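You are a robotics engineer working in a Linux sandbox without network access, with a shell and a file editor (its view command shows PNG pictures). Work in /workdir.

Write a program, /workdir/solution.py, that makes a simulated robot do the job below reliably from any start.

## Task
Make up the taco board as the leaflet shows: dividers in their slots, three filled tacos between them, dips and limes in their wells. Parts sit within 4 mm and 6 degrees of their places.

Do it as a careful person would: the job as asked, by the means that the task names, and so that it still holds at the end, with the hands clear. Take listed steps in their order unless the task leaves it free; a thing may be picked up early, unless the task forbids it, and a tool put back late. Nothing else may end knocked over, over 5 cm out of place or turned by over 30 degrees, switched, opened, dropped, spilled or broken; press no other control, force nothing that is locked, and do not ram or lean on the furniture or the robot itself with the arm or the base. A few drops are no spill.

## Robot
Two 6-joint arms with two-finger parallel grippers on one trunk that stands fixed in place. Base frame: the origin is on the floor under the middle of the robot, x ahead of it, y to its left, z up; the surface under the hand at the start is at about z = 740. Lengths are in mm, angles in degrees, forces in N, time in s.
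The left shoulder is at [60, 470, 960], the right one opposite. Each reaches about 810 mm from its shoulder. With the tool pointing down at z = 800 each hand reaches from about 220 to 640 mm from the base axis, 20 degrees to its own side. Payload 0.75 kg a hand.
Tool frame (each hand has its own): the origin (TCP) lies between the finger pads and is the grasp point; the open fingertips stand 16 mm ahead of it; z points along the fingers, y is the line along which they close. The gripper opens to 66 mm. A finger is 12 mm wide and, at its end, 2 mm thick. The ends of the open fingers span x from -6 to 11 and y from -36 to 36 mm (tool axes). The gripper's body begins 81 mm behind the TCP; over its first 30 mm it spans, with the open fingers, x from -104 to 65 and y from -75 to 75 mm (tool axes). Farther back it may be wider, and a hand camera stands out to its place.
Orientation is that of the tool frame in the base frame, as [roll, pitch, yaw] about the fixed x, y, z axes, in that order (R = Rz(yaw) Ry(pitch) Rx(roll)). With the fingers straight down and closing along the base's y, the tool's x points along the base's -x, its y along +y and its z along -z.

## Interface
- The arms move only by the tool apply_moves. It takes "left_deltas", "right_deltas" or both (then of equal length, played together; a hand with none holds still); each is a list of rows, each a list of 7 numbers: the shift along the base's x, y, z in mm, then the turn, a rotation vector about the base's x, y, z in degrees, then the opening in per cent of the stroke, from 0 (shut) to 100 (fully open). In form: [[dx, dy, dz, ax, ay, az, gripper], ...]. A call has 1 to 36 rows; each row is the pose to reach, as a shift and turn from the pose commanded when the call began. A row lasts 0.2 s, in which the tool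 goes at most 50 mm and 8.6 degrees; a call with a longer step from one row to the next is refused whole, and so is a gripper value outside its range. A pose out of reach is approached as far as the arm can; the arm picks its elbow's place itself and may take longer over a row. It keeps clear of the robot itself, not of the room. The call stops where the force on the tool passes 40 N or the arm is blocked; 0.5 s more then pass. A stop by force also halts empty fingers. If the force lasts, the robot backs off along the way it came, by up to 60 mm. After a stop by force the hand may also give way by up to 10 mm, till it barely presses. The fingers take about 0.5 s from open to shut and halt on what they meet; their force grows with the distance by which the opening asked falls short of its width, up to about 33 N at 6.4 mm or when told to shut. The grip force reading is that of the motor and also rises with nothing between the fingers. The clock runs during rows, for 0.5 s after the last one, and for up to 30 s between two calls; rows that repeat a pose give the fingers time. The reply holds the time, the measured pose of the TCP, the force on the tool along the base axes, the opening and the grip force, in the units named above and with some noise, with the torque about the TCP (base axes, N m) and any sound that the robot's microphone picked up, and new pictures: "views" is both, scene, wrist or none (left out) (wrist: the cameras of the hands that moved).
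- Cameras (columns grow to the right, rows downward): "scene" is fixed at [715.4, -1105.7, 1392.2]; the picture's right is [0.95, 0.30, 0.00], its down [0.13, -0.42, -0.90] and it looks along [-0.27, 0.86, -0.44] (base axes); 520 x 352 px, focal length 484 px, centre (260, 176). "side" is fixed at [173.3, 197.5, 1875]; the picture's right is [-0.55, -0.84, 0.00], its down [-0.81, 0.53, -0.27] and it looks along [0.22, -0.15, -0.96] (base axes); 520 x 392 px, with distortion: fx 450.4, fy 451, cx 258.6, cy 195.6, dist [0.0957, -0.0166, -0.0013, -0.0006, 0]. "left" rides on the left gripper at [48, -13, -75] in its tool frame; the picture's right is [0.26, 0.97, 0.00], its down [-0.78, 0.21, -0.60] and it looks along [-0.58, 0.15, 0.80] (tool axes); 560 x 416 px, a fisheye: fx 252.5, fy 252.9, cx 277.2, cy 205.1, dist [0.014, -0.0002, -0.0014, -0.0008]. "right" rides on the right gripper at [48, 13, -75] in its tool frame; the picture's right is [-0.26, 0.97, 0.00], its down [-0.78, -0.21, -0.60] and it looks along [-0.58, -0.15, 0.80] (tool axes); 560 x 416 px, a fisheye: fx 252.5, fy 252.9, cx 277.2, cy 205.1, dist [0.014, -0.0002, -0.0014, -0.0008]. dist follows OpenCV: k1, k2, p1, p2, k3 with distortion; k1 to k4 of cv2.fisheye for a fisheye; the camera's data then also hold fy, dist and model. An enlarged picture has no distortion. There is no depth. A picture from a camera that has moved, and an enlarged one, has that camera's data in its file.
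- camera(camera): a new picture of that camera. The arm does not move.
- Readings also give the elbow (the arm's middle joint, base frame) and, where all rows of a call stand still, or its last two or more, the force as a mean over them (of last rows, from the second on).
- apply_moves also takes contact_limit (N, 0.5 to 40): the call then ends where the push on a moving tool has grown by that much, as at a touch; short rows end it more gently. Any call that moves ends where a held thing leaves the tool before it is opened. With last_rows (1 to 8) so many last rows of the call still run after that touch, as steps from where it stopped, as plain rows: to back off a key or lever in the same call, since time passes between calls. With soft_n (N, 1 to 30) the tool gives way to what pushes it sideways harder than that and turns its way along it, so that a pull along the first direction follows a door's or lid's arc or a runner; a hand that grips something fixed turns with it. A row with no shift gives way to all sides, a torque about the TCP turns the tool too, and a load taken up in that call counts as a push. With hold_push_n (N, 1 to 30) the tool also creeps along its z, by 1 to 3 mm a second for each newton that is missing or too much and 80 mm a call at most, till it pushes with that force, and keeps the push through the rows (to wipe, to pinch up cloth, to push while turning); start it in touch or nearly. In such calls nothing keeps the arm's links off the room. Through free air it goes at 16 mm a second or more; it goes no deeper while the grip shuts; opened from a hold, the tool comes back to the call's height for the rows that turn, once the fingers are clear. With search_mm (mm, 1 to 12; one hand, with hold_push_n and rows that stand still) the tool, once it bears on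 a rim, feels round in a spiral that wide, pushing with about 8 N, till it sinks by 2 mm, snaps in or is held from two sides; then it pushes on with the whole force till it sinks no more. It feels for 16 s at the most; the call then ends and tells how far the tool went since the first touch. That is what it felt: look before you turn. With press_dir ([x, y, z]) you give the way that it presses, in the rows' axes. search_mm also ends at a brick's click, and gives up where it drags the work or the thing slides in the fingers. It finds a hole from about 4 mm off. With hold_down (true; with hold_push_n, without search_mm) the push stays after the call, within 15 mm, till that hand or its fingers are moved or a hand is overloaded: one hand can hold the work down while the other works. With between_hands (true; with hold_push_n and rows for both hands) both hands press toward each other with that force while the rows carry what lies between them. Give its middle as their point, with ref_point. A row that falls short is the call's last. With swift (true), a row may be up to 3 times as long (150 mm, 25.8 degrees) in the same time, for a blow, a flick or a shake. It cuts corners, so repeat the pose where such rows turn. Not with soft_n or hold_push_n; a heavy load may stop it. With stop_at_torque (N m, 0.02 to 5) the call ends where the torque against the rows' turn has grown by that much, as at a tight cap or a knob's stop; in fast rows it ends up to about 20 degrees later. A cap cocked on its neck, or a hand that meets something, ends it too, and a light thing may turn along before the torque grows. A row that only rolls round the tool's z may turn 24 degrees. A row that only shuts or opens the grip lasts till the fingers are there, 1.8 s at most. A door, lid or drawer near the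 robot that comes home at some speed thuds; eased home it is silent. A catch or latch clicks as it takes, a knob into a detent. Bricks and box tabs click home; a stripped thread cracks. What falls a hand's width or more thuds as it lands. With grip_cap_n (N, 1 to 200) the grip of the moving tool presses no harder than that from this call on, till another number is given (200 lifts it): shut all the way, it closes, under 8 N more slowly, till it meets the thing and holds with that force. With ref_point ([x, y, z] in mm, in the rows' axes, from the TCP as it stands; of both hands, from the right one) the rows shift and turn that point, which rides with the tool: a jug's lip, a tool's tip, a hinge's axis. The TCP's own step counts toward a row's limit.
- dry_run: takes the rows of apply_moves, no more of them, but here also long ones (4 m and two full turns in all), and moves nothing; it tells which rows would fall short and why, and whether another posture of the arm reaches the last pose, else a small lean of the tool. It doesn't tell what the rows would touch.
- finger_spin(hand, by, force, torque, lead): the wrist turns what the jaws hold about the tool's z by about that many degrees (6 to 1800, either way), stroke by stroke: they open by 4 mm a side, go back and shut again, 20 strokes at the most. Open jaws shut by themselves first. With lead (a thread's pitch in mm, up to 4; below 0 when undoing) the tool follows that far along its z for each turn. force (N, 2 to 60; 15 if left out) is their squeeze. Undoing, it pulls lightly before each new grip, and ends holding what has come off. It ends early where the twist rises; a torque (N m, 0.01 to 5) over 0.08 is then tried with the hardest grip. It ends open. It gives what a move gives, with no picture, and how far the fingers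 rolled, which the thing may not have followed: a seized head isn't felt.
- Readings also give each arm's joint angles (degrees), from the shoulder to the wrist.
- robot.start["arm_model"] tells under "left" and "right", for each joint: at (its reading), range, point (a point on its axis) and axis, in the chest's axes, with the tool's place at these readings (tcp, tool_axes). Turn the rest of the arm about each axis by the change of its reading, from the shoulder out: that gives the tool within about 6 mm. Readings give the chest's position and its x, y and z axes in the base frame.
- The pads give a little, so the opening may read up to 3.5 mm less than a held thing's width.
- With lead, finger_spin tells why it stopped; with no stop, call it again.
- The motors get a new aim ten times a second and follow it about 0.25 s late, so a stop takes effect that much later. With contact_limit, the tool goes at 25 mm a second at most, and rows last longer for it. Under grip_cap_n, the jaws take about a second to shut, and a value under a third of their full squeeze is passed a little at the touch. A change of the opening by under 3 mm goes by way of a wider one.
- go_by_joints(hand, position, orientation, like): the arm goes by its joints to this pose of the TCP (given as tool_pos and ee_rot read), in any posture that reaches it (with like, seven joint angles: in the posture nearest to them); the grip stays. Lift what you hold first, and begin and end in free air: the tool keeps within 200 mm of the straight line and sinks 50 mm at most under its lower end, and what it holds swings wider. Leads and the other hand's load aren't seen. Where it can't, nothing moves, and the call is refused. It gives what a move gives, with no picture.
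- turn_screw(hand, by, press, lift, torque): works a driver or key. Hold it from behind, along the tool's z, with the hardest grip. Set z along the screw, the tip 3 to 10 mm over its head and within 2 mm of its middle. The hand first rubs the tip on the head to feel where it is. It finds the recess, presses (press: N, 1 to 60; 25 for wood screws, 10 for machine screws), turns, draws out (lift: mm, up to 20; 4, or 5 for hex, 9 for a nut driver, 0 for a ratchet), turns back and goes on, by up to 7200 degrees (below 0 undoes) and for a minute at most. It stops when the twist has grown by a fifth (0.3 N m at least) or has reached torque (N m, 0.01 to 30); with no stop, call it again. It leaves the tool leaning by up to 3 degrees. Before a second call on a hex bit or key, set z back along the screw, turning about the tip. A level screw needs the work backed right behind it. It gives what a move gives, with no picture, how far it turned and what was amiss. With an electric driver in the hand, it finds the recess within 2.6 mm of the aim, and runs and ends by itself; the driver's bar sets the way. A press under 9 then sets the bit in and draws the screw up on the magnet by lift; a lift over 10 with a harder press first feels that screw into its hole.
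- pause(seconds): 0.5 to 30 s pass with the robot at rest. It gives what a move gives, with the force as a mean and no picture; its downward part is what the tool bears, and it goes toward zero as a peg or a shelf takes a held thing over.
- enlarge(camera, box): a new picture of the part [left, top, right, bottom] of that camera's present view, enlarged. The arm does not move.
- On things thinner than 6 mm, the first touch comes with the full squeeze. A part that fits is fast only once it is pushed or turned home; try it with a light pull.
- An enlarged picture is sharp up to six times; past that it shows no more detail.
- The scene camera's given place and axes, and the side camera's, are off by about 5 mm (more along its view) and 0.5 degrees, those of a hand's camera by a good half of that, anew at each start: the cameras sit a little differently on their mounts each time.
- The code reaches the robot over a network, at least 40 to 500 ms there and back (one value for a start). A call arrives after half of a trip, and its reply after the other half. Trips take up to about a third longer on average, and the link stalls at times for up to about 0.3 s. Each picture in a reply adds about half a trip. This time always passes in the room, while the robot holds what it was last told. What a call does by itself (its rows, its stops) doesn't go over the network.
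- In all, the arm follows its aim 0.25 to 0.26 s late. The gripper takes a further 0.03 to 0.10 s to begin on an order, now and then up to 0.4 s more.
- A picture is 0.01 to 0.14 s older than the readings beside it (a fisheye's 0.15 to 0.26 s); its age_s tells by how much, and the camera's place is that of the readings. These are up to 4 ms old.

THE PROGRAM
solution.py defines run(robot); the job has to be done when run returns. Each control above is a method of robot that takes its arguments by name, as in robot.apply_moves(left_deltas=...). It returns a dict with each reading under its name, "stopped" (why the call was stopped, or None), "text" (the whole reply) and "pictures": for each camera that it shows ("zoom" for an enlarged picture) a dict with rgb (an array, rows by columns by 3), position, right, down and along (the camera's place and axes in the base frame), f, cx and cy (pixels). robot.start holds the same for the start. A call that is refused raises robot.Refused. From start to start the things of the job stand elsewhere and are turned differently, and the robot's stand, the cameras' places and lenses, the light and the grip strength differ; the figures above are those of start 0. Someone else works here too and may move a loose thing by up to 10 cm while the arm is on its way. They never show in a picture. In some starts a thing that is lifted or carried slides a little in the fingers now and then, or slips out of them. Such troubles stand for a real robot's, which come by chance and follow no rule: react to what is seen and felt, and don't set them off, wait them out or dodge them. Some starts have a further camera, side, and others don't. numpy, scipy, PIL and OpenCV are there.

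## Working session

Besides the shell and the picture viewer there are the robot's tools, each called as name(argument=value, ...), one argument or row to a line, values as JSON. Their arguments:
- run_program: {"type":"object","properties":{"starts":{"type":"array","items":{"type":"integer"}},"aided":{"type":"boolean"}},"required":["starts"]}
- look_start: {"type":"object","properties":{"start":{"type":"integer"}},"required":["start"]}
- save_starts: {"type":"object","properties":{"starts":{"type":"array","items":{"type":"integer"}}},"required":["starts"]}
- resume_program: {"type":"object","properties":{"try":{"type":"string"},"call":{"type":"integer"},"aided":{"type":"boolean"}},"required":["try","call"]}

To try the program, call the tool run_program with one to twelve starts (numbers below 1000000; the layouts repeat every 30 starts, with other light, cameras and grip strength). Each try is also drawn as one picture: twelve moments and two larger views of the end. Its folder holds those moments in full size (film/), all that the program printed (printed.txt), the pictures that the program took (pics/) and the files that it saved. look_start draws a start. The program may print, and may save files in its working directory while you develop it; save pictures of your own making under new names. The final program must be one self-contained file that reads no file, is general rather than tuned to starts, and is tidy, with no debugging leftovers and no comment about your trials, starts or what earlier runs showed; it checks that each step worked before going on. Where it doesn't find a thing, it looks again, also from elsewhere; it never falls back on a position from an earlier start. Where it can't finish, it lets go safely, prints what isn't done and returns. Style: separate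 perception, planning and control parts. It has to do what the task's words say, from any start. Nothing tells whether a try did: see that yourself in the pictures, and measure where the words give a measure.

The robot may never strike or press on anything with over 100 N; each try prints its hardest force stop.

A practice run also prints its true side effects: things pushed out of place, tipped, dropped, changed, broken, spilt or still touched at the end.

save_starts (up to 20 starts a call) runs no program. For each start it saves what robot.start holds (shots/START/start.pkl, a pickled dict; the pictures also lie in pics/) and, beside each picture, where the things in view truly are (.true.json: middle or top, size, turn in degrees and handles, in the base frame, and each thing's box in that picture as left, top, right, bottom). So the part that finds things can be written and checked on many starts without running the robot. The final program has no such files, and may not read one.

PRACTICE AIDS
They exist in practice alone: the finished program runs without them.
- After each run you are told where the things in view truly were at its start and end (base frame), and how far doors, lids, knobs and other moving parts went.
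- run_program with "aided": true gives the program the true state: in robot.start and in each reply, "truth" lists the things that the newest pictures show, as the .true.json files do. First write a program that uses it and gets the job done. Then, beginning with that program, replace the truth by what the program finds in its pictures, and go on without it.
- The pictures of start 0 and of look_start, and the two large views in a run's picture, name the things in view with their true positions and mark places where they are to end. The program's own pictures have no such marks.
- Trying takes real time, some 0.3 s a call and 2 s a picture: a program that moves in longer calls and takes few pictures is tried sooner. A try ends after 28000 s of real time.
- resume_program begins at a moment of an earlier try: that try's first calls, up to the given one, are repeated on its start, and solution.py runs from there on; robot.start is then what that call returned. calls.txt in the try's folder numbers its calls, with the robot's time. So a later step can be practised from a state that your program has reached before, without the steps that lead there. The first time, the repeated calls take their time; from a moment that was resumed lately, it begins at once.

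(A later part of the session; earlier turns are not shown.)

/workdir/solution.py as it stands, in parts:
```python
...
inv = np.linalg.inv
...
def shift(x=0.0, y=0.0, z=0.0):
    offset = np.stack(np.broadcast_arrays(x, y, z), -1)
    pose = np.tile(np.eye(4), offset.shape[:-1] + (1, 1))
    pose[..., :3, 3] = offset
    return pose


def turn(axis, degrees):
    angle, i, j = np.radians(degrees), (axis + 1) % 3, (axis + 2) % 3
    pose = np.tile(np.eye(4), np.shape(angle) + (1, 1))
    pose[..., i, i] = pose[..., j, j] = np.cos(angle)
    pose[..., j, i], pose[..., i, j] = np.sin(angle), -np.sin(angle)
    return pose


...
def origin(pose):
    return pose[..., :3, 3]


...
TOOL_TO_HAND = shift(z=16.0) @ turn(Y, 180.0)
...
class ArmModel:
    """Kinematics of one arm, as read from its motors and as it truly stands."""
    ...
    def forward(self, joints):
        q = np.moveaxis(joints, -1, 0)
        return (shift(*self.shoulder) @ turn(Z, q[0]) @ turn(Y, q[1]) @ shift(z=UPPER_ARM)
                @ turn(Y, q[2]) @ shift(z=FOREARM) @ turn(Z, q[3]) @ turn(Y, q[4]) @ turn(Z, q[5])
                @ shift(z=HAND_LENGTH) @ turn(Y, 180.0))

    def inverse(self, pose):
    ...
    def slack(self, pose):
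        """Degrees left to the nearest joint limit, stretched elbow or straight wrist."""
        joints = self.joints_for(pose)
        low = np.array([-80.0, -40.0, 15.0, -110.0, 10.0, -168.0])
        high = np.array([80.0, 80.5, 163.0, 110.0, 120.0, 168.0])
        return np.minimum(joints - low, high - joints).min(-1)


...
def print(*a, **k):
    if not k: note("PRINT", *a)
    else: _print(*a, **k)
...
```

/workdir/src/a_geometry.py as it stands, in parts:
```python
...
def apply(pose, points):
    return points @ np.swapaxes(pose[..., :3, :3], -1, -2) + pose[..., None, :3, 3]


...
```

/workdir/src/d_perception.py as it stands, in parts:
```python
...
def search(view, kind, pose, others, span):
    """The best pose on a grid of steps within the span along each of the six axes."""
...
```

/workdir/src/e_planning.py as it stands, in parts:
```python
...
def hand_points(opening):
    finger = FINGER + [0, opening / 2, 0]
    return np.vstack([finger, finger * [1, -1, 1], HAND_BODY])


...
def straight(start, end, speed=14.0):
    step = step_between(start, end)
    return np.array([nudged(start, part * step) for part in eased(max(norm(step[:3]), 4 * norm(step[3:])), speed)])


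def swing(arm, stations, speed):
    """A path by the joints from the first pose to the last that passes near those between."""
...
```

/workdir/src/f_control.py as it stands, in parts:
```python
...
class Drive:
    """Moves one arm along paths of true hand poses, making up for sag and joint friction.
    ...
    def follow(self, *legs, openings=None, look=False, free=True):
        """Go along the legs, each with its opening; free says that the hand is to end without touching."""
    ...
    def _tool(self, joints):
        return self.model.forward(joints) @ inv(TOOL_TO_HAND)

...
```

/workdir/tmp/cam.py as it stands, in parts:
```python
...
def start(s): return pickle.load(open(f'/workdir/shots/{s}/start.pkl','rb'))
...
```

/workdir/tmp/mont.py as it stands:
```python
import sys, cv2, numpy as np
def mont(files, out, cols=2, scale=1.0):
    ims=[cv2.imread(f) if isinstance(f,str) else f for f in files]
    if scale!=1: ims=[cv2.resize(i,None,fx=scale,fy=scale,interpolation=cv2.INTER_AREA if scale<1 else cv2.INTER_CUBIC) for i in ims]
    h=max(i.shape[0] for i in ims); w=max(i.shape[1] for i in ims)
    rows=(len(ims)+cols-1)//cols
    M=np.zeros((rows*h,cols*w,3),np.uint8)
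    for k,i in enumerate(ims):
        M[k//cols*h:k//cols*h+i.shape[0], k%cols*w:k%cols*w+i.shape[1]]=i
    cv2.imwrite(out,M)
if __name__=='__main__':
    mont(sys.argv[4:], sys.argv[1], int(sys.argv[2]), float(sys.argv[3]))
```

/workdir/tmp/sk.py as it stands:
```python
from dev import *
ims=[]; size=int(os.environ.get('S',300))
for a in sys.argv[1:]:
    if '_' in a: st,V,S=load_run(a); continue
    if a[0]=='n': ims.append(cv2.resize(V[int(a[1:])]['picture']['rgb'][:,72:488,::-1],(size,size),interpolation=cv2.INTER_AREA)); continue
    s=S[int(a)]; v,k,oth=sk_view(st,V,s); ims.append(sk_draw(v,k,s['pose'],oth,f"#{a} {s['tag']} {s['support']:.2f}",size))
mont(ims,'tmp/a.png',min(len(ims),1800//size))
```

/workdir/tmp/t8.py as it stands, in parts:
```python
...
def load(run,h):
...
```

View /workdir/tmp/a.png

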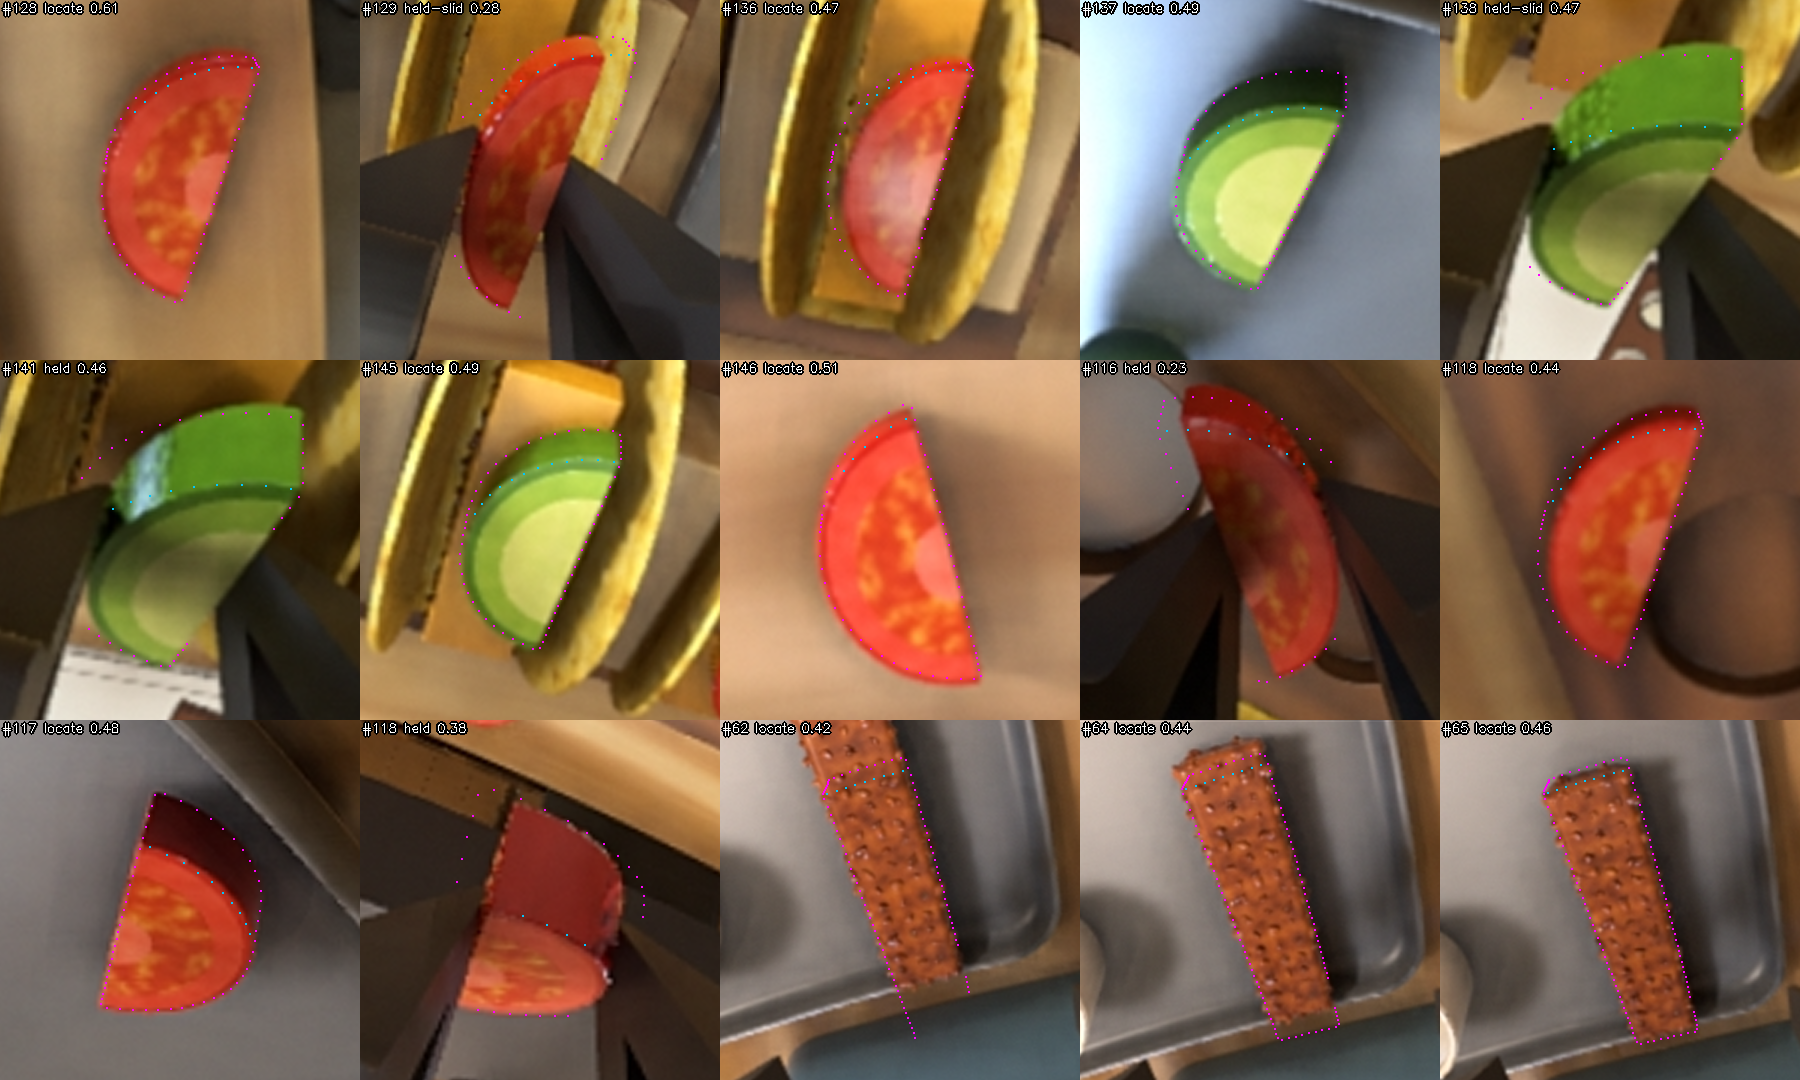

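```bash
cd /workdir && cat src/a_*.py src/b_*.py src/c_*.py src/f_control.py > solution.py && sed -n '/^def eased/,/^def route/p' src/e_planning.py | head -n -1 >> solution.py && cat >> solution.py <<'EOF'
def run(robot):
    np.set_printoptions(precision=1,suppress=True)
    arm=ArmModel('left',robot.start); d=Drive(robot,arm)
    def dry(poses):
        s=d._tool(d.order); P=np.array(poses)@inv(TOOL_TO_HAND)
        t=Rotation.from_matrix(P[:,:3,:3]@s[:3,:3].T).as_rotvec(degrees=True)
        r=robot.dry_run(left_deltas=np.column_stack([origin(P)-origin(s),t,np.full(len(P),50)]).tolist())
        print({k:v for k,v in r.items() if not k.startswith(('left_','right_','chest'))})
    A=shift(216,17,744)@turn(Z,237)@turn(Y,-16); A2=shift(216,17,744)@turn(Z,57)@turn(Y,-16)
    B=shift(438,197,822)@turn(Z,186)@turn(Y,-46)
    print(arm.inverse(A),arm.inverse(A2),arm.inverse(B))
    dry([shift(z=z)@A for z in (60,40,20,0)])
    dry([shift(z=z)@B for z in (100,50,0)])
    dry([d.pose])
    am=robot.apply_moves
    class R:
        def apply_moves(self,**k):
            r=am(**k); print([l for l in r['text'].splitlines() if not l.startswith(('right','chest','left_o','left_g','left_w','left_e'))],r['stopped']); return r
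    d.robot=R()
    d.follow(swing(arm,[d.pose,shift(z=120)@A],40)); d.follow(straight(d.pose,shift(z=25)@A)); print(origin(d.pose)); d.follow(straight(d.pose,shift(z=120)@A)); print(origin(d.pose))
    d.follow(swing(arm,[d.pose,shift(z=20)@B],40)); print(origin(d.pose))
EOF
```

```text
(no output)
```

run_program(
  starts=[91],
  aided=true,
)

```text
start 91: the program ran to its end; ended at 17 s after 7 calls; force stops 0; side effects: none; picture: runs/014_start91/film.png
truly, at the start (base frame, mm): taco board middle [388.0, 161.0, 752.0], turned -91.0 degrees; taco divider middle [309.0, 568.0, 766.0], turned -90.0 degrees; taco divider middle [318.0, 510.0, 766.0], turned 83.0 degrees; taco divider middle [309.0, 448.0, 766.0], turned -90.0 degrees; taco divider middle [309.0, 388.0, 766.0], turned -90.0 degrees; stand-up shell middle [311.0, 662.0, 770.0], turned 99.0 degrees; taco meat portion middle [553.0, 126.0, 750.0], turned 175.0 degrees; cheese stick middle [217.0, 18.0, 746.0], turned 147.0 degrees; tomato slice middle [239.0, 266.0, 746.0], turned 17.0 degrees; stand-up shell middle [469.0, 478.0, 774.0], turned -90.0 degrees; taco meat portion middle [497.0, -134.0, 754.0], turned -90.0 degrees; cheese stick middle [379.0, -134.0, 750.0], turned -90.0 degrees; avocado slice middle [284.0, -95.0, 750.0], turned -154.0 degrees; stand-up shell middle [469.0, 393.0, 774.0], turned -90.0 degrees; taco meat portion middle [535.0, -233.0, 754.0], turned -26.0 degrees; cheese stick middle [379.0, -190.0, 750.0], turned -90.0 degrees
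truly, at the end (base frame, mm): taco board middle [388.0, 161.0, 752.0], turned -91.0 degrees; taco divider middle [309.0, 568.0, 766.0], turned -90.0 degrees; taco divider middle [318.0, 510.0, 766.0], turned 83.0 degrees; taco divider middle [309.0, 448.0, 766.0], turned -90.0 degrees; taco divider middle [309.0, 388.0, 766.0], turned -90.0 degrees; stand-up shell middle [311.0, 662.0, 770.0], turned 99.0 degrees; taco meat portion middle [553.0, 126.0, 750.0], turned 175.0 degrees; cheese stick middle [217.0, 18.0, 746.0], turned 147.0 degrees; tomato slice middle [239.0, 266.0, 746.0], turned 17.0 degrees; stand-up shell middle [469.0, 478.0, 774.0], turned -90.0 degrees; taco meat portion middle [497.0, -134.0, 754.0], turned -90.0 degrees; cheese stick middle [379.0, -134.0, 750.0], turned -90.0 degrees; avocado slice middle [284.0, -95.0, 750.0], turned -154.0 degrees; stand-up shell middle [469.0, 393.0, 774.0], turned -90.0 degrees; taco meat portion middle [535.0, -233.0, 754.0], turned -26.0 degrees; cheese stick middle [379.0, -190.0, 750.0], turned -90.0 degrees
'yaw': 175.0, 'tilt': 0, 'foot_top_z': [740.0, 760.0]}, {'name': 'cheese stick', 'centre': [217.0, 18.0, 746.0], 'size': [24.0, 84.0, 12.0], 'yaw': 147.0, 'tilt': 0, 'foot_top_z': [740.0, 752.0]}, {'name': 'tomato slice', 'centre': [239.0, 266.0, 746.0], 'size': [25.0, 58.0, 12.0], 'yaw': 17.0, 'tilt': 0, 'foot_top_z': [740.0, 752.0]}, {'name': 'stand-up shell', 'centre': [469.0, 478.0, 774.0], 'size': [51.0, 124.0, 59.0], 'yaw': -90.0, 'tilt': 0, 'foot_top_z': [744.0, 803.0]}, {'name': 'taco meat portion', 'centre': [497.0, -134.0, 754.0], 'size': [25.0, 99.0, 20.0], 'yaw': -90.0, 'tilt': 0, 'foot_top_z': [744.0, 764.0]}, {'name': 'cheese stick', 'centre': [379.0, -134.0, 750.0], 'size': [24.0,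 84.0, 12.0], 'yaw': -90.0, 'tilt': 0, 'foot_top_z': [744.0, 756.0]}, {'name': 'avocado slice', 'centre': [284.0, -95.0, 750.0], 'size': [25.0, 58.0, 12.0], 'yaw': -154.0, 'tilt': 0, 'foot_top_z': [744.0, 756.0]}, {'name': 'stand-up shell', 'centre': [469.0, 393.0, 774.0], 'size': [51.0, 124.0, 59.0], 'yaw': -90.0, 'tilt': 0, 'foot_top_z': [744.0, 803.0]}, {'name': 'taco meat portion', 'centre': [535.0, -233.0, 754.0], 'size': [25.0, 99.0, 20.0], 'yaw': -26.0, 'tilt': 0, 'foot_top_z': [744.0, 764.0]}, {'name': 'cheese stick', 'centre': [379.0, -190.0, 750.0], 'size': [24.0, 84.0, 12.0], 'yaw': -90.0, 'tilt': 0, 'foot_top_z': [744.0, 756.0]}], 'pictures': {}}
['time: 7.5', 'left_tool_pos: [217.3, 22.3, 876.9]', 'left_contact_force: [-1.1, 5.1, 1.1]', 'left_joint angles: [65.0, 24.5, 0.0, 93.2, 16.7, 55.0, -66.7]', "left joints allow a turn about the tool's z of: [100.0, -240.0]"] None
['time: 9.7', 'left_tool_pos: [218.5, 20.1, 824.3]', 'left_contact_force: [0.3, -2.3, 3.2]', 'left_joint angles: [65.0, 29.9, 0.0, 95.6, 18.5, 47.4, -69.8]', "left hand out of reach, approached as far as the arm can: row 8 (row 8: the arm would meet the robot's body; short by 6.0 mm and 0.0 degrees)", "left joints allow a turn about the tool's z of: [100.0, 0.0]"] None
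[216.1  16.4 808.9]
['time: 12.4', 'left_tool_pos: [219.8, 18.4, 919.4]', 'left_contact_force: [0.3, -0.2, -5.7]', 'left_joint angles: [64.8, 21.8, 0.0, 88.7, 15.7, 61.8, -64.9]', "left joints allow a turn about the tool's z of: [110.0, -240.0]"] None
[217.3  14.7 904. ]
['time: 16.5', 'left_tool_pos: [450.7, 196.3, 893.2]', 'left_contact_force: [-18.5, 7.6, -0.1]', 'left_joint angles: [25.8, 62.1, 0.0, 30.9, 27.6, 124.8, -139.9]', "left joints allow a turn about the tool's z of: [30.0, -310.0]"] None
[439.3 195.1 882.1]
```

```bash
cd /workdir && cat runs/014*/printed.txt; python3 -c "
import pickle;s=pickle.load(open('shots/0/start.pkl','rb'));m=s['arm_model']['left']
print([(j['range']) for j in (m['joints'] if 'joints' in m else [v for v in m.values() if isinstance(v,dict)])])"
```

```text
[-65.   48.9  85.5 -21.8  39.1  74.3] [ -76.2   60.    62.5   12.4   69.  -138.8] [-25.8  76.3  25.4 -25.2 117.3 144.5]
{'stopped': None, 'text': "left hand would fall short: row 1, 2, 3, 4 (row 1: the arm would meet the robot's body; short by 4.0 mm and 1.0 degrees; no clear posture reaches the last pose from here; it does with the tool turned by [16.0, 24.0, -8.0] degrees about the base axes)", 'left hand would fall short': "row 1, 2, 3, 4 (row 1: the arm would meet the robot's body; short by 4.0 mm and 1.0 degrees; no clear posture reaches the last pose from here; it does with the tool turned by [16.0, 24.0, -8.0] degrees about the base axes)", 'truth': [{'name': 'taco board', 'centre': [388.0, 161.0, 752.0], 'size': [320.0, 220.0, 24.0], 'yaw': -91.0, 'tilt': 0, 'foot_top_z': [740.0, 764.0]}, {'name': 'taco divider', 'centre': [309.0, 568.0, 766.0], 'size': [18.0, 70.0, 44.0], 'yaw': -90.0, 'tilt': 0, 'foot_top_z': [744.0, 788.0]}, {'name': 'taco divider', 'centre': [318.0, 510.0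, 766.0], 'size': [18.0, 70.0, 44.0], 'yaw': 83.0, 'tilt': 0, 'foot_top_z': [744.0, 788.0]}, {'name': 'taco divider', 'centre': [309.0, 448.0, 766.0], 'size': [18.0, 70.0, 44.0], 'yaw': -90.0, 'tilt': 0, 'foot_top_z': [744.0, 788.0]}, {'name': 'taco divider', 'centre': [309.0, 388.0, 766.0], 'size': [18.0, 70.0, 44.0], 'yaw': -90.0, 'tilt': 0, 'foot_top_z': [744.0, 788.0]}, {'name': 'stand-up shell', 'centre': [311.0, 662.0, 770.0], 'size': [51.0, 124.0, 59.0], 'yaw': 99.0, 'tilt': 0, 'foot_top_z': [740.0, 799.0]}, {'name': 'taco meat portion', 'centre': [553.0, 126.0, 750.0], 'size': [25.0, 99.0, 20.0], 'yaw': 175.0, 'tilt': 0, 'foot_top_z': [740.0, 760.0]}, {'name': 'cheese stick', 'centre': [217.0, 18.0, 746.0], 'size': [24.0, 84.0, 12.0], 'yaw': 147.0, 'tilt': 0, 'foot_top_z': [740.0, 752.0]}, {'name': 'tomato slice', 'centre': [239.0, 266.0, 746.0], 'size': [25.0, 58.0, 12.0], 'yaw': 17.0, 'tilt': 0, 'foot_top_z': [740.0, 752.0]}, {'name': 'stand-up shell', 'centre': [469.0, 478.0, 774.0], 'size': [51.0, 124.0, 59.0], 'yaw': -90.0, 'tilt': 0, 'foot_top_z': [744.0, 803.0]}, {'name': 'taco meat portion', 'centre': [497.0, -134.0, 754.0], 'size': [25.0, 99.0, 20.0], 'yaw': -90.0, 'tilt': 0, 'foot_top_z': [744.0, 764.0]}, {'name': 'cheese stick', 'centre': [379.0, -134.0, 750.0], 'size': [24.0, 84.0, 12.0], 'yaw': -90.0, 'tilt': 0, 'foot_top_z': [744.0, 756.0]}, {'name': 'avocado slice', 'centre': [284.0, -95.0, 750.0], 'size': [25.0, 58.0, 12.0], 'yaw': -154.0, 'tilt': 0, 'foot_top_z': [744.0, 756.0]}, {'name': 'stand-up shell', 'centre': [469.0, 393.0, 774.0], 'size': [51.0, 124.0, 59.0], 'yaw': -90.0, 'tilt': 0, 'foot_top_z': [744.0, 803.0]}, {'name': 'taco meat portion', 'centre': [535.0, -233.0, 754.0], 'size': [25.0, 99.0, 20.0], 'yaw': -26.0, 'tilt': 0, 'foot_top_z':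 [744.0, 764.0]}, {'name': 'cheese stick', 'centre': [379.0, -190.0, 750.0], 'size': [24.0, 84.0, 12.0], 'yaw': -90.0, 'tilt': 0, 'foot_top_z': [744.0, 756.0]}], 'pictures': {}}
{'stopped': None, 'text': 'left hand would fall short: row 1 (row 1: joint 5 at its end (1 is at the shoulder); short by 5.0 mm and 6.0 degrees; another posture of the arm reaches the last pose)', 'left hand would fall short': 'row 1 (row 1: joint 5 at its end (1 is at the shoulder); short by 5.0 mm and 6.0 degrees; another posture of the arm reaches the last pose)', 'truth': [{'name': 'taco board', 'centre': [388.0, 161.0, 752.0], 'size': [320.0, 220.0, 24.0], 'yaw': -91.0, 'tilt': 0, 'foot_top_z': [740.0, 764.0]}, {'name': 'taco divider', 'centre': [309.0, 568.0, 766.0], 'size': [18.0, 70.0, 44.0], 'yaw': -90.0, 'tilt': 0, 'foot_top_z': [744.0, 788.0]}, {'name': 'taco divider', 'centre': [318.0, 510.0, 766.0], 'size': [18.0, 70.0, 44.0], 'yaw': 83.0, 'tilt': 0, 'foot_top_z': [744.0, 788.0]}, {'name': 'taco divider', 'centre': [309.0, 448.0, 766.0], 'size': [18.0, 70.0, 44.0], 'yaw': -90.0, 'tilt': 0, 'foot_top_z': [744.0, 788.0]}, {'name': 'taco divider', 'centre': [309.0, 388.0, 766.0], 'size': [18.0, 70.0, 44.0], 'yaw': -90.0, 'tilt': 0, 'foot_top_z': [744.0, 788.0]}, {'name': 'stand-up shell', 'centre': [311.0, 662.0, 770.0], 'size': [51.0, 124.0, 59.0], 'yaw': 99.0, 'tilt': 0, 'foot_top_z': [740.0, 799.0]}, {'name': 'taco meat portion', 'centre': [553.0, 126.0, 750.0], 'size': [25.0, 99.0, 20.0], 'yaw': 175.0, 'tilt': 0, 'foot_top_z': [740.0, 760.0]}, {'name': 'cheese stick', 'centre': [217.0, 18.0, 746.0], 'size': [24.0, 84.0, 12.0], 'yaw': 147.0, 'tilt': 0, 'foot_top_z': [740.0, 752.0]}, {'name': 'tomato slice', 'centre': [239.0, 266.0, 746.0], 'size': [25.0, 58.0, 12.0], 'yaw': 17.0, 'tilt':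 0, 'foot_top_z': [740.0, 752.0]}, {'name': 'stand-up shell', 'centre': [469.0, 478.0, 774.0], 'size': [51.0, 124.0, 59.0], 'yaw': -90.0, 'tilt': 0, 'foot_top_z': [744.0, 803.0]}, {'name': 'taco meat portion', 'centre': [497.0, -134.0, 754.0], 'size': [25.0, 99.0, 20.0], 'yaw': -90.0, 'tilt': 0, 'foot_top_z': [744.0, 764.0]}, {'name': 'cheese stick', 'centre': [379.0, -134.0, 750.0], 'size': [24.0, 84.0, 12.0], 'yaw': -90.0, 'tilt': 0, 'foot_top_z': [744.0, 756.0]}, {'name': 'avocado slice', 'centre': [284.0, -95.0, 750.0], 'size': [25.0, 58.0, 12.0], 'yaw': -154.0, 'tilt': 0, 'foot_top_z': [744.0, 756.0]}, {'name': 'stand-up shell', 'centre': [469.0, 393.0, 774.0], 'size': [51.0, 124.0, 59.0], 'yaw': -90.0, 'tilt': 0, 'foot_top_z': [744.0, 803.0]}, {'name': 'taco meat portion', 'centre': [535.0, -233.0, 754.0], 'size': [25.0, 99.0, 20.0], 'yaw': -26.0, 'tilt': 0, 'foot_top_z': [744.0, 764.0]}, {'name': 'cheese stick', 'centre': [379.0, -190.0, 750.0], 'size': [24.0, 84.0, 12.0], 'yaw': -90.0, 'tilt': 0, 'foot_top_z': [744.0, 756.0]}], 'pictures': {}}
{'stopped': None, 'text': 'every row is in reach', 'every row is in reach': '', 'truth': [{'name': 'taco board', 'centre': [388.0, 161.0, 752.0], 'size': [320.0, 220.0, 24.0], 'yaw': -91.0, 'tilt': 0, 'foot_top_z': [740.0, 764.0]}, {'name': 'taco divider', 'centre': [309.0, 568.0, 766.0], 'size': [18.0, 70.0, 44.0], 'yaw': -90.0, 'tilt': 0, 'foot_top_z': [744.0, 788.0]}, {'name': 'taco divider', 'centre': [318.0, 510.0, 766.0], 'size': [18.0, 70.0, 44.0], 'yaw': 83.0, 'tilt': 0, 'foot_top_z': [744.0, 788.0]}, {'name': 'taco divider', 'centre': [309.0, 448.0, 766.0], 'size': [18.0, 70.0, 44.0], 'yaw': -90.0, 'tilt': 0, 'foot_top_z': [744.0, 788.0]}, {'name': 'taco divider', 'centre': [309.0, 388.0, 766.0], 'size': [18.0, 70.0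, 44.0], 'yaw': -90.0, 'tilt': 0, 'foot_top_z': [744.0, 788.0]}, {'name': 'stand-up shell', 'centre': [311.0, 662.0, 770.0], 'size': [51.0, 124.0, 59.0], 'yaw': 99.0, 'tilt': 0, 'foot_top_z': [740.0, 799.0]}, {'name': 'taco meat portion', 'centre': [553.0, 126.0, 750.0], 'size': [25.0, 99.0, 20.0], 'yaw': 175.0, 'tilt': 0, 'foot_top_z': [740.0, 760.0]}, {'name': 'cheese stick', 'centre': [217.0, 18.0, 746.0], 'size': [24.0, 84.0, 12.0], 'yaw': 147.0, 'tilt': 0, 'foot_top_z': [740.0, 752.0]}, {'name': 'tomato slice', 'centre': [239.0, 266.0, 746.0], 'size': [25.0, 58.0, 12.0], 'yaw': 17.0, 'tilt': 0, 'foot_top_z': [740.0, 752.0]}, {'name': 'stand-up shell', 'centre': [469.0, 478.0, 774.0], 'size': [51.0, 124.0, 59.0], 'yaw': -90.0, 'tilt': 0, 'foot_top_z': [744.0, 803.0]}, {'name': 'taco meat portion', 'centre': [497.0, -134.0, 754.0], 'size': [25.0, 99.0, 20.0], 'yaw': -90.0, 'tilt': 0, 'foot_top_z': [744.0, 764.0]}, {'name': 'cheese stick', 'centre': [379.0, -134.0, 750.0], 'size': [24.0, 84.0, 12.0], 'yaw': -90.0, 'tilt': 0, 'foot_top_z': [744.0, 756.0]}, {'name': 'avocado slice', 'centre': [284.0, -95.0, 750.0], 'size': [25.0, 58.0, 12.0], 'yaw': -154.0, 'tilt': 0, 'foot_top_z': [744.0, 756.0]}, {'name': 'stand-up shell', 'centre': [469.0, 393.0, 774.0], 'size': [51.0, 124.0, 59.0], 'yaw': -90.0, 'tilt': 0, 'foot_top_z': [744.0, 803.0]}, {'name': 'taco meat portion', 'centre': [535.0, -233.0, 754.0], 'size': [25.0, 99.0, 20.0], 'yaw': -26.0, 'tilt': 0, 'foot_top_z': [744.0, 764.0]}, {'name': 'cheese stick', 'centre': [379.0, -190.0, 750.0], 'size': [24.0, 84.0, 12.0], 'yaw': -90.0, 'tilt': 0, 'foot_top_z': [744.0, 756.0]}], 'pictures': {}}
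['time: 7.5', 'left_tool_pos: [217.3, 22.3, 876.9]', 'left_contact_force: [-1.1, 5.1, 1.1]', 'left_joint angles: [65.0, 24.5, 0.0, 93.2, 16.7, 55.0, -66.7]', "left joints allow a turn about the tool's z of: [100.0, -240.0]"] None
['time: 9.7', 'left_tool_pos: [218.5, 20.1, 824.3]', 'left_contact_force: [0.3, -2.3, 3.2]', 'left_joint angles: [65.0, 29.9, 0.0, 95.6, 18.5, 47.4, -69.8]', "left hand out of reach, approached as far as the arm can: row 8 (row 8: the arm would meet the robot's body; short by 6.0 mm and 0.0 degrees)", "left joints allow a turn about the tool's z of: [100.0, 0.0]"] None
[216.1  16.4 808.9]
['time: 12.4', 'left_tool_pos: [219.8, 18.4, 919.4]', 'left_contact_force: [0.3, -0.2, -5.7]', 'left_joint angles: [64.8, 21.8, 0.0, 88.7, 15.7, 61.8, -64.9]', "left joints allow a turn about the tool's z of: [110.0, -240.0]"] None
[217.3  14.7 904. ]
['time: 16.5', 'left_tool_pos: [450.7, 196.3, 893.2]', 'left_contact_force: [-18.5, 7.6, -0.1]', 'left_joint angles: [25.8, 62.1, 0.0, 30.9, 27.6, 124.8, -139.9]', "left joints allow a turn about the tool's z of: [30.0, -310.0]"] None
[439.3 195.1 882.1]
[]
```

```bash
cd /workdir && sed -i '/^def run(robot)/,$d' solution.py && cat >> solution.py <<'EOF'
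import pickle
def run(robot):
    arm=ArmModel('left',robot.start); d=Drive(robot,arm); R=[]; g=np.random.default_rng(0)
    while len(R)<520:
        y=g.uniform(-80,560); z=g.choice([745,745,745,775,810]); Q=turn(Z,g.uniform(0,360))@turn(X,g.choice([0,0,8,-8,16,-16]))@turn(Y,g.uniform(-40,40))
        P=shift(np.r_[320,300,285,275,np.arange(268,168,-4)],y,z)@Q
        if arm.slack(P[:18]).min()<2: continue
        P=np.vstack([arm.forward(np.linspace(d.order,arm.inverse(P[0]),7)[1:-1]),P])
        s=d._tool(d.order); T=P@inv(TOOL_TO_HAND); t=Rotation.from_matrix(T[:,:3,:3]@s[:3,:3].T).as_rotvec(degrees=True)
        r=robot.dry_run(left_deltas=np.column_stack([origin(T)-origin(s),t,np.full(len(P),50)]).tolist())
        R.append((P,r['text']))
    pickle.dump(R,open('dry.pkl','wb'))
EOF
```

```text
(no output)
```

run_program(
  starts=[91],
  aided=true,
)

```text
start 91: the program ran to its end; ended at 79 s after 520 calls; force stops 0; side effects: none; picture: runs/015_start91/film.png
truly, at the start (base frame, mm): taco board middle [388.0, 161.0, 752.0], turned -91.0 degrees; taco divider middle [309.0, 568.0, 766.0], turned -90.0 degrees; taco divider middle [318.0, 510.0, 766.0], turned 83.0 degrees; taco divider middle [309.0, 448.0, 766.0], turned -90.0 degrees; taco divider middle [309.0, 388.0, 766.0], turned -90.0 degrees; stand-up shell middle [311.0, 662.0, 770.0], turned 99.0 degrees; taco meat portion middle [553.0, 126.0, 750.0], turned 175.0 degrees; cheese stick middle [217.0, 18.0, 746.0], turned 147.0 degrees; tomato slice middle [239.0, 266.0, 746.0], turned 17.0 degrees; stand-up shell middle [469.0, 478.0, 774.0], turned -90.0 degrees; taco meat portion middle [497.0, -134.0, 754.0], turned -90.0 degrees; cheese stick middle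 [379.0, -134.0, 750.0], turned -90.0 degrees; avocado slice middle [284.0, -95.0, 750.0], turned -154.0 degrees; stand-up shell middle [469.0, 393.0, 774.0], turned -90.0 degrees; taco meat portion middle [535.0, -233.0, 754.0], turned -26.0 degrees; cheese stick middle [379.0, -190.0, 750.0], turned -90.0 degrees
truly, at the end (base frame, mm): taco board middle [388.0, 161.0, 752.0], turned -91.0 degrees; taco divider middle [309.0, 568.0, 766.0], turned -90.0 degrees; taco divider middle [318.0, 510.0, 766.0], turned 83.0 degrees; taco divider middle [309.0, 448.0, 766.0], turned -90.0 degrees; taco divider middle [309.0, 388.0, 766.0], turned -90.0 degrees; stand-up shell middle [311.0, 662.0, 770.0], turned 99.0 degrees; taco meat portion middle [553.0, 126.0, 750.0], turned 175.0 degrees; cheese stick middle [217.0, 18.0, 746.0], turned 147.0 degrees; tomato slice middle [239.0, 266.0, 746.0], turned 17.0 degrees; stand-up shell middle [469.0, 478.0, 774.0], turned -90.0 degrees; taco meat portion middle [497.0, -134.0, 754.0], turned -90.0 degrees; cheese stick middle [379.0, -134.0, 750.0], turned -90.0 degrees; avocado slice middle [284.0, -95.0, 750.0], turned -154.0 degrees; stand-up shell middle [469.0, 393.0, 774.0], turned -90.0 degrees; taco meat portion middle [535.0, -233.0, 754.0], turned -26.0 degrees; cheese stick middle [379.0, -190.0, 750.0], turned -90.0 degrees
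```

```bash
cd /workdir && export OMP_NUM_THREADS=1 && cat > tmp/dr.py <<'EOF'
from dev import *
import re
R=pickle.load(open(glob.glob('runs/015*/dry.pkl')[0],'rb')); why=Counter(); D=[]
for P,t in R:
    m=re.search(r'\(row (\d+): ([^;]*)',t)
    why[m.group(2) if m else t[:30]]+=1
    if m and 'body' in m.group(2): D.append((P,int(m.group(1))-1))
if __name__=='__main__':
  print(why); pts=hand_points(66); o=[]
  for P,i in D:
    q=apply(P[i],pts); dx=q[:,0]-175; dz=q[:,2]-832; d=np.where((dx>0)&(dz>0),np.hypot(dx,dz),np.maximum(dx,dz)); j=d.argmin()
    o.append([i,*origin(P[i]),d[j],*pts[j],*q[j]])
  o=np.array(o); print(np.percentile(o[:,4],[0,5,25,50,75,95,100])); np.set_printoptions(precision=0)
  for r in o[np.argsort(o[:,4])][::14]: print(*r.round().astype(int))
EOF
python3 tmp/dr.py
```

```text
Counter({"the arm would meet the robot's body": 480, 'joint 6 at its end (1 is at the shoulder)': 32, 'the arm would meet the other arm': 8})
[-40.16  -7.45  -3.78  -2.07  -0.21   4.44  33.47]
7 285 553 745 -40 128 25 140 117 632 792
31 180 510 745 -10 6 36 0 165 479 754
30 184 153 745 -7 6 -36 0 168 183 758
17 236 -4 745 -6 24 -76 90 168 53 826
13 252 117 745 -5 24 -76 90 169 146 827
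27 196 26 810 -5 6 -36 0 170 49 818
25 204 447 810 -5 10 -41 12 170 470 826
22 216 20 745 -4 -27 -60 58 171 -31 799
24 208 210 745 -4 27 -60 58 171 228 823
25 204 408 745 -4 -27 -60 58 171 385 823
18 232 515 745 -3 -28 62 70 172 533 819
15 244 147 775 -3 -28 62 70 172 191 823
20 224 500 745 -3 -28 -62 70 172 505 827
15 244 381 775 -3 -27 60 58 172 373 824
26 200 255 745 -3 -27 -60 58 172 198 805
25 204 -10 745 -2 28 -62 70 173 50 815
24 208 198 810 -2 9 -39 8 173 210 827
16 240 -18 775 -2 -27 -60 58 172 -25 830
23 212 324 745 -2 28 -62 70 173 378 816
9 268 67 745 -2 -22 -76 90 173 31 809
13 252 242 745 -2 -65 -24 98 168 235 830
10 264 524 775 -1 -65 -24 98 174 591 818
27 196 381 810 -1 -14 -45 23 174 337 829
20 224 140 745 -1 -52 -24 86 173 114 831
22 216 500 775 -1 -27 -60 58 174 445 829
21 220 254 810 0 -14 45 23 173 246 832
22 216 233 810 0 -17 48 30 175 272 827
30 184 296 775 0 -23 -55 47 175 241 827
7 285 116 745 1 24 -76 120 171 114 833
28 192 31 810 1 -10 -41 12 176 -4 830
18 232 76 775 1 23 -55 47 176 92 824
18 232 385 745 2 -22 76 90 170 435 834
30 184 379 775 3 -6 -36 0 178 344 772
16 240 500 810 10 28 -62 70 183 426 837
18 232 502 810 20 17 48 30 194 467 838
```

```bash
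cd /workdir && export OMP_NUM_THREADS=1 && cat > tmp/dr2.py <<'EOF'
from dr import *
st=pickle.load(open('shots/0/start.pkl','rb')); arm=ArmModel('left',st); pts=hand_points(66)
for P,i in D:
    q=apply(P[i],pts); dx=q[:,0]-175; dz=q[:,2]-832; d=np.where((dx>0)&(dz>0),np.hypot(dx,dz),np.maximum(dx,dz))
    if d.min()>3.5: print(i,*origin(P[i]).round().astype(int),'d',int(d.min()),'ZXY',*Rotation.from_matrix(P[i][:3,:3]).as_euler('ZXY',True).astype(int),'minx',*q[q[:,0].argmin()].astype(int),'wrist',*origin(P[i]@shift(z=216)).astype(int))
EOF
python3 tmp/dr2.py
```

```text
19 228 444 810 d 23 ZXY -14 -7 -10 minx 144 458 1051 wrist 197 482 1020
14 248 351 745 d 4 ZXY -104 0 -3 minx 169 351 836 wrist 250 362 960
15 244 482 810 d 11 ZXY -104 0 23 minx 152 434 910 wrist 222 399 1008
17 236 495 745 d 13 ZXY -142 -15 1 minx 140 404 883 wrist 268 444 952
13 252 437 745 d 9 ZXY 134 0 -2 minx 147 505 889 wrist 257 430 960
20 224 513 810 d 9 ZXY 138 7 8 minx 106 604 930 wrist 218 557 1021
16 240 463 775 d 3 ZXY 89 0 21 minx 164 477 866 wrist 241 542 975
6 300 487 775 d 10 ZXY -162 -15 16 minx 146 434 876 wrist 259 414 974
16 240 492 745 d 32 ZXY -167 -15 -9 minx 144 451 905 wrist 288 442 949
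20 224 522 810 d 12 ZXY -28 -7 -13 minx 136 561 1047 wrist 194 571 1018
18 232 502 810 d 19 ZXY 154 0 5 minx 94 539 937 wrist 213 510 1025
19 228 504 810 d 5 ZXY 93 0 11 minx 149 546 922 wrist 225 547 1021
17 236 462 810 d 12 ZXY -39 0 -13 minx 136 492 1044 wrist 197 493 1020
16 240 500 810 d 9 ZXY -82 7 39 minx 158 428 904 wrist 235 359 974
22 216 479 810 d 3 ZXY 146 0 0 minx 94 529 948 wrist 213 479 1025
15 244 124 745 d 3 ZXY -1 0 -6 minx 168 101 835 wrist 221 124 959
12 256 549 810 d 12 ZXY 1 -15 -33 minx 82 635 977 wrist 135 596 982
6 300 529 810 d 11 ZXY -143 -15 32 minx 147 427 863 wrist 237 419 984
17 236 553 810 d 10 ZXY 158 -7 16 minx 70 577 902 wrist 166 549 1014
14 248 349 745 d 3 ZXY -105 0 -2 minx 169 349 835 wrist 250 358 960
24 208 406 810 d 7 ZXY 4 -7 -7 minx 128 436 894 wrist 179 434 1022
17 236 383 810 d 7 ZXY 66 -16 31 minx 158 465 898 wrist 235 507 986
13 252 500 775 d 17 ZXY -141 0 1 minx 134 436 911 wrist 247 496 990
14 248 472 810 d 13 ZXY -37 7 -14 minx 122 478 1033 wrist 186 483 1016
14 248 350 745 d 3 ZXY -78 0 1 minx 169 354 835 wrist 249 343 960
14 248 482 810 d 33 ZXY 6 0 -18 minx 127 508 1034 wrist 180 474 1015
12 256 419 810 d 12 ZXY -143 7 23 minx 96 343 883 wrist 170 388 1006
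18 232 425 775 d 6 ZXY 143 0 -6 minx 126 470 928 wrist 251 411 989
17 236 42 745 d 4 ZXY 67 0 22 minx 171 84 836 wrist 268 119 944
18 232 415 810 d 11 ZXY 33 16 -31 minx 102 312 1006 wrist 165 311 987
16 240 434 810 d 11 ZXY -78 7 3 minx 146 429 919 wrist 213 414 1023
```

View /workdir/start0/pics/000_side.png

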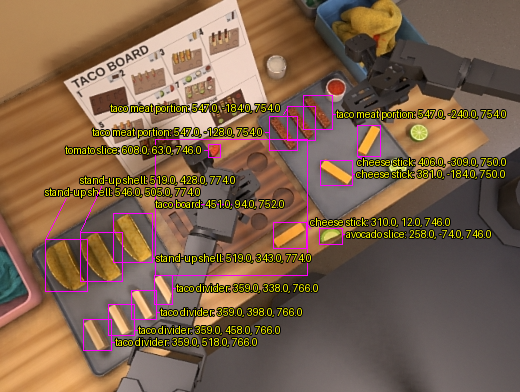

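```bash
cd /workdir && export OMP_NUM_THREADS=1;  S=330 python3 tmp/sk.py 013_start57 2 4 7 n77 51 87 n156 013_start49 45 79 013_start34 62; for k in divider shell meat cheese; do echo $k; grep -h "RESULT $k" runs/013*/log.txt | sed 's/.*RESULT [a-z]* //; s/  */ /g; s/\[ /[/' | tr '\n' ' '; echo; done; awk '/\] move /{on=($0~/divider/)} on&&/ down /' runs/013*/log.txt | sed 's/.*down //; s/\] .*/]/; s/  */ /g; s/\[ /[/' | tr '\n' ' '
```

```text
divider
[-0.7 0.1 0.1 0.3] [-1.4 0.1 0.4 0. ] [-1. -0.2 -0. 1.4] [-0.7 -0.5 -0.2 1.1] [-0.8 0.2 -0.1 0.1] [0.9 0. -0.7 -0.1] [-0.7 0.4 -0.2 0.1] [-0.1 -0.5 -0.3 0.2] [0.4 -0.1 -0.2 -0.6] [0.5 0.3 -0. 0.2] [0.3 -0.4 0. -0. ] [0.1 0.1 -0.3 -0.1] [0.6 -0.2 0.2 -0.8] [-0.9 -0.7 0.5 -0.1] [-0.3 -0.4 0.1 -0.3] [-0.3 -0.8 0.3 0.4] [-0.3 0.3 -0.2 0.2] [-0. 0.3 -0.2 -0.2] [0. 0.2 -0.2 0.1] [0. -0.1 -0.1 0.6] [0.4 -0.2 -0.3 0.1] [0.1 -0.2 -0.4 -0.1] [-1. 0.1 0. -0.7] [0.5 -0.4 -0.5 -0.1] 
shell
[-0.3 0.7 -0.7 0.4] [2. -0.7 -0.6 0.1] [2.5 -1.5 -0.9 0. ] [0.6 1. -1. 0.4] [0.8 -0.6 -0.9 -0.1] [0.8 -0.1 -0.9 -0. ] [0.7 -0.4 -0.8 0.3] [1.6 0.3 -0.6 0.1] [-0.1 -0.4 -0.7 0.1] [2.4 -0.8 -0.6 -0.1] [0.4 -0.4 -0.6 0.3] [1.4 -0.2 -0.1 0.3] [1.8 -0.3 -0.4 -0. ] [2.8 -1.5 -0.5 0.3] [2.1 0.1 -0.8 0.1] [0.6 -0.3 -1. 0.2] [2. -0.7 -0.9 -0. ] [0.2 0.1 -0.9 0.4] 
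meat
[-0.8 3.1 0. 0.6] [0.7 -1.9 -0.1 0.2] [-3.4 -1.7 0.2 -0.6] [-2.1 0.4 -0.3 0.5] [-1.9 0.5 -0.2 -0.1] [1. -0.2 0.4 0.7] [1. 3. 0. -0.6] [2. 0.4 0.1 0.2] [0.3 1.6 0.4 0.3] [-2. 0.9 -0.5 -0.1] [1.5 0.2 -0.1 1.5] [-3.6 0.3 0.7 0.3] [-1.8 -0.2 -0.1 0.9] [-0.6 -0.2 -0.1 0.2] [0.4 -0.2 -0.6 0.4] 
cheese
[1.3 0.3 -0. 0.4] [1.1 1.7 0.6 0.1] [0.6 0.7 0.1 0.9] [-0.2 0.6 -0.3 0.2] [1.3 0.6 0.3 0.2] [-0.6 1.8 0.1 1.8] [1.2 0.4 0. -0.5] [2.2 0.1 0.1 1.5] [-0.5 0.1 0.8 0. ] 
[0.4 0.2 0. ] [-0.1 -0.1 0.2] [-0.1 0.4 -0.1] [0.7 -0.3 0.6] [0.4 0.1 1.2] [0.1 -0.5 1. ] [0.6 0.3 -0.5] [0.5 -0.6 1. ] [0.1 -0. 0.7] [0.2 -0.1 0.8] [0.8 -0.5 2.4] [0.6 0.2 1.4] [0.4 0.4 3.5] [0.4 -0.7 0.3] [0.3 -0.4 0.9] [0.9 -0.6 1.3] [0.1 0.2 0.4] [0.6 0.3 0.8] [0.1 -0.2 0.5] [0.7 0. 0.8] [0. -0.3 1.9] [0.1 -0.9 -0.3] [0.5 0.2 1.5] [1. -0.5 0.5] 
```

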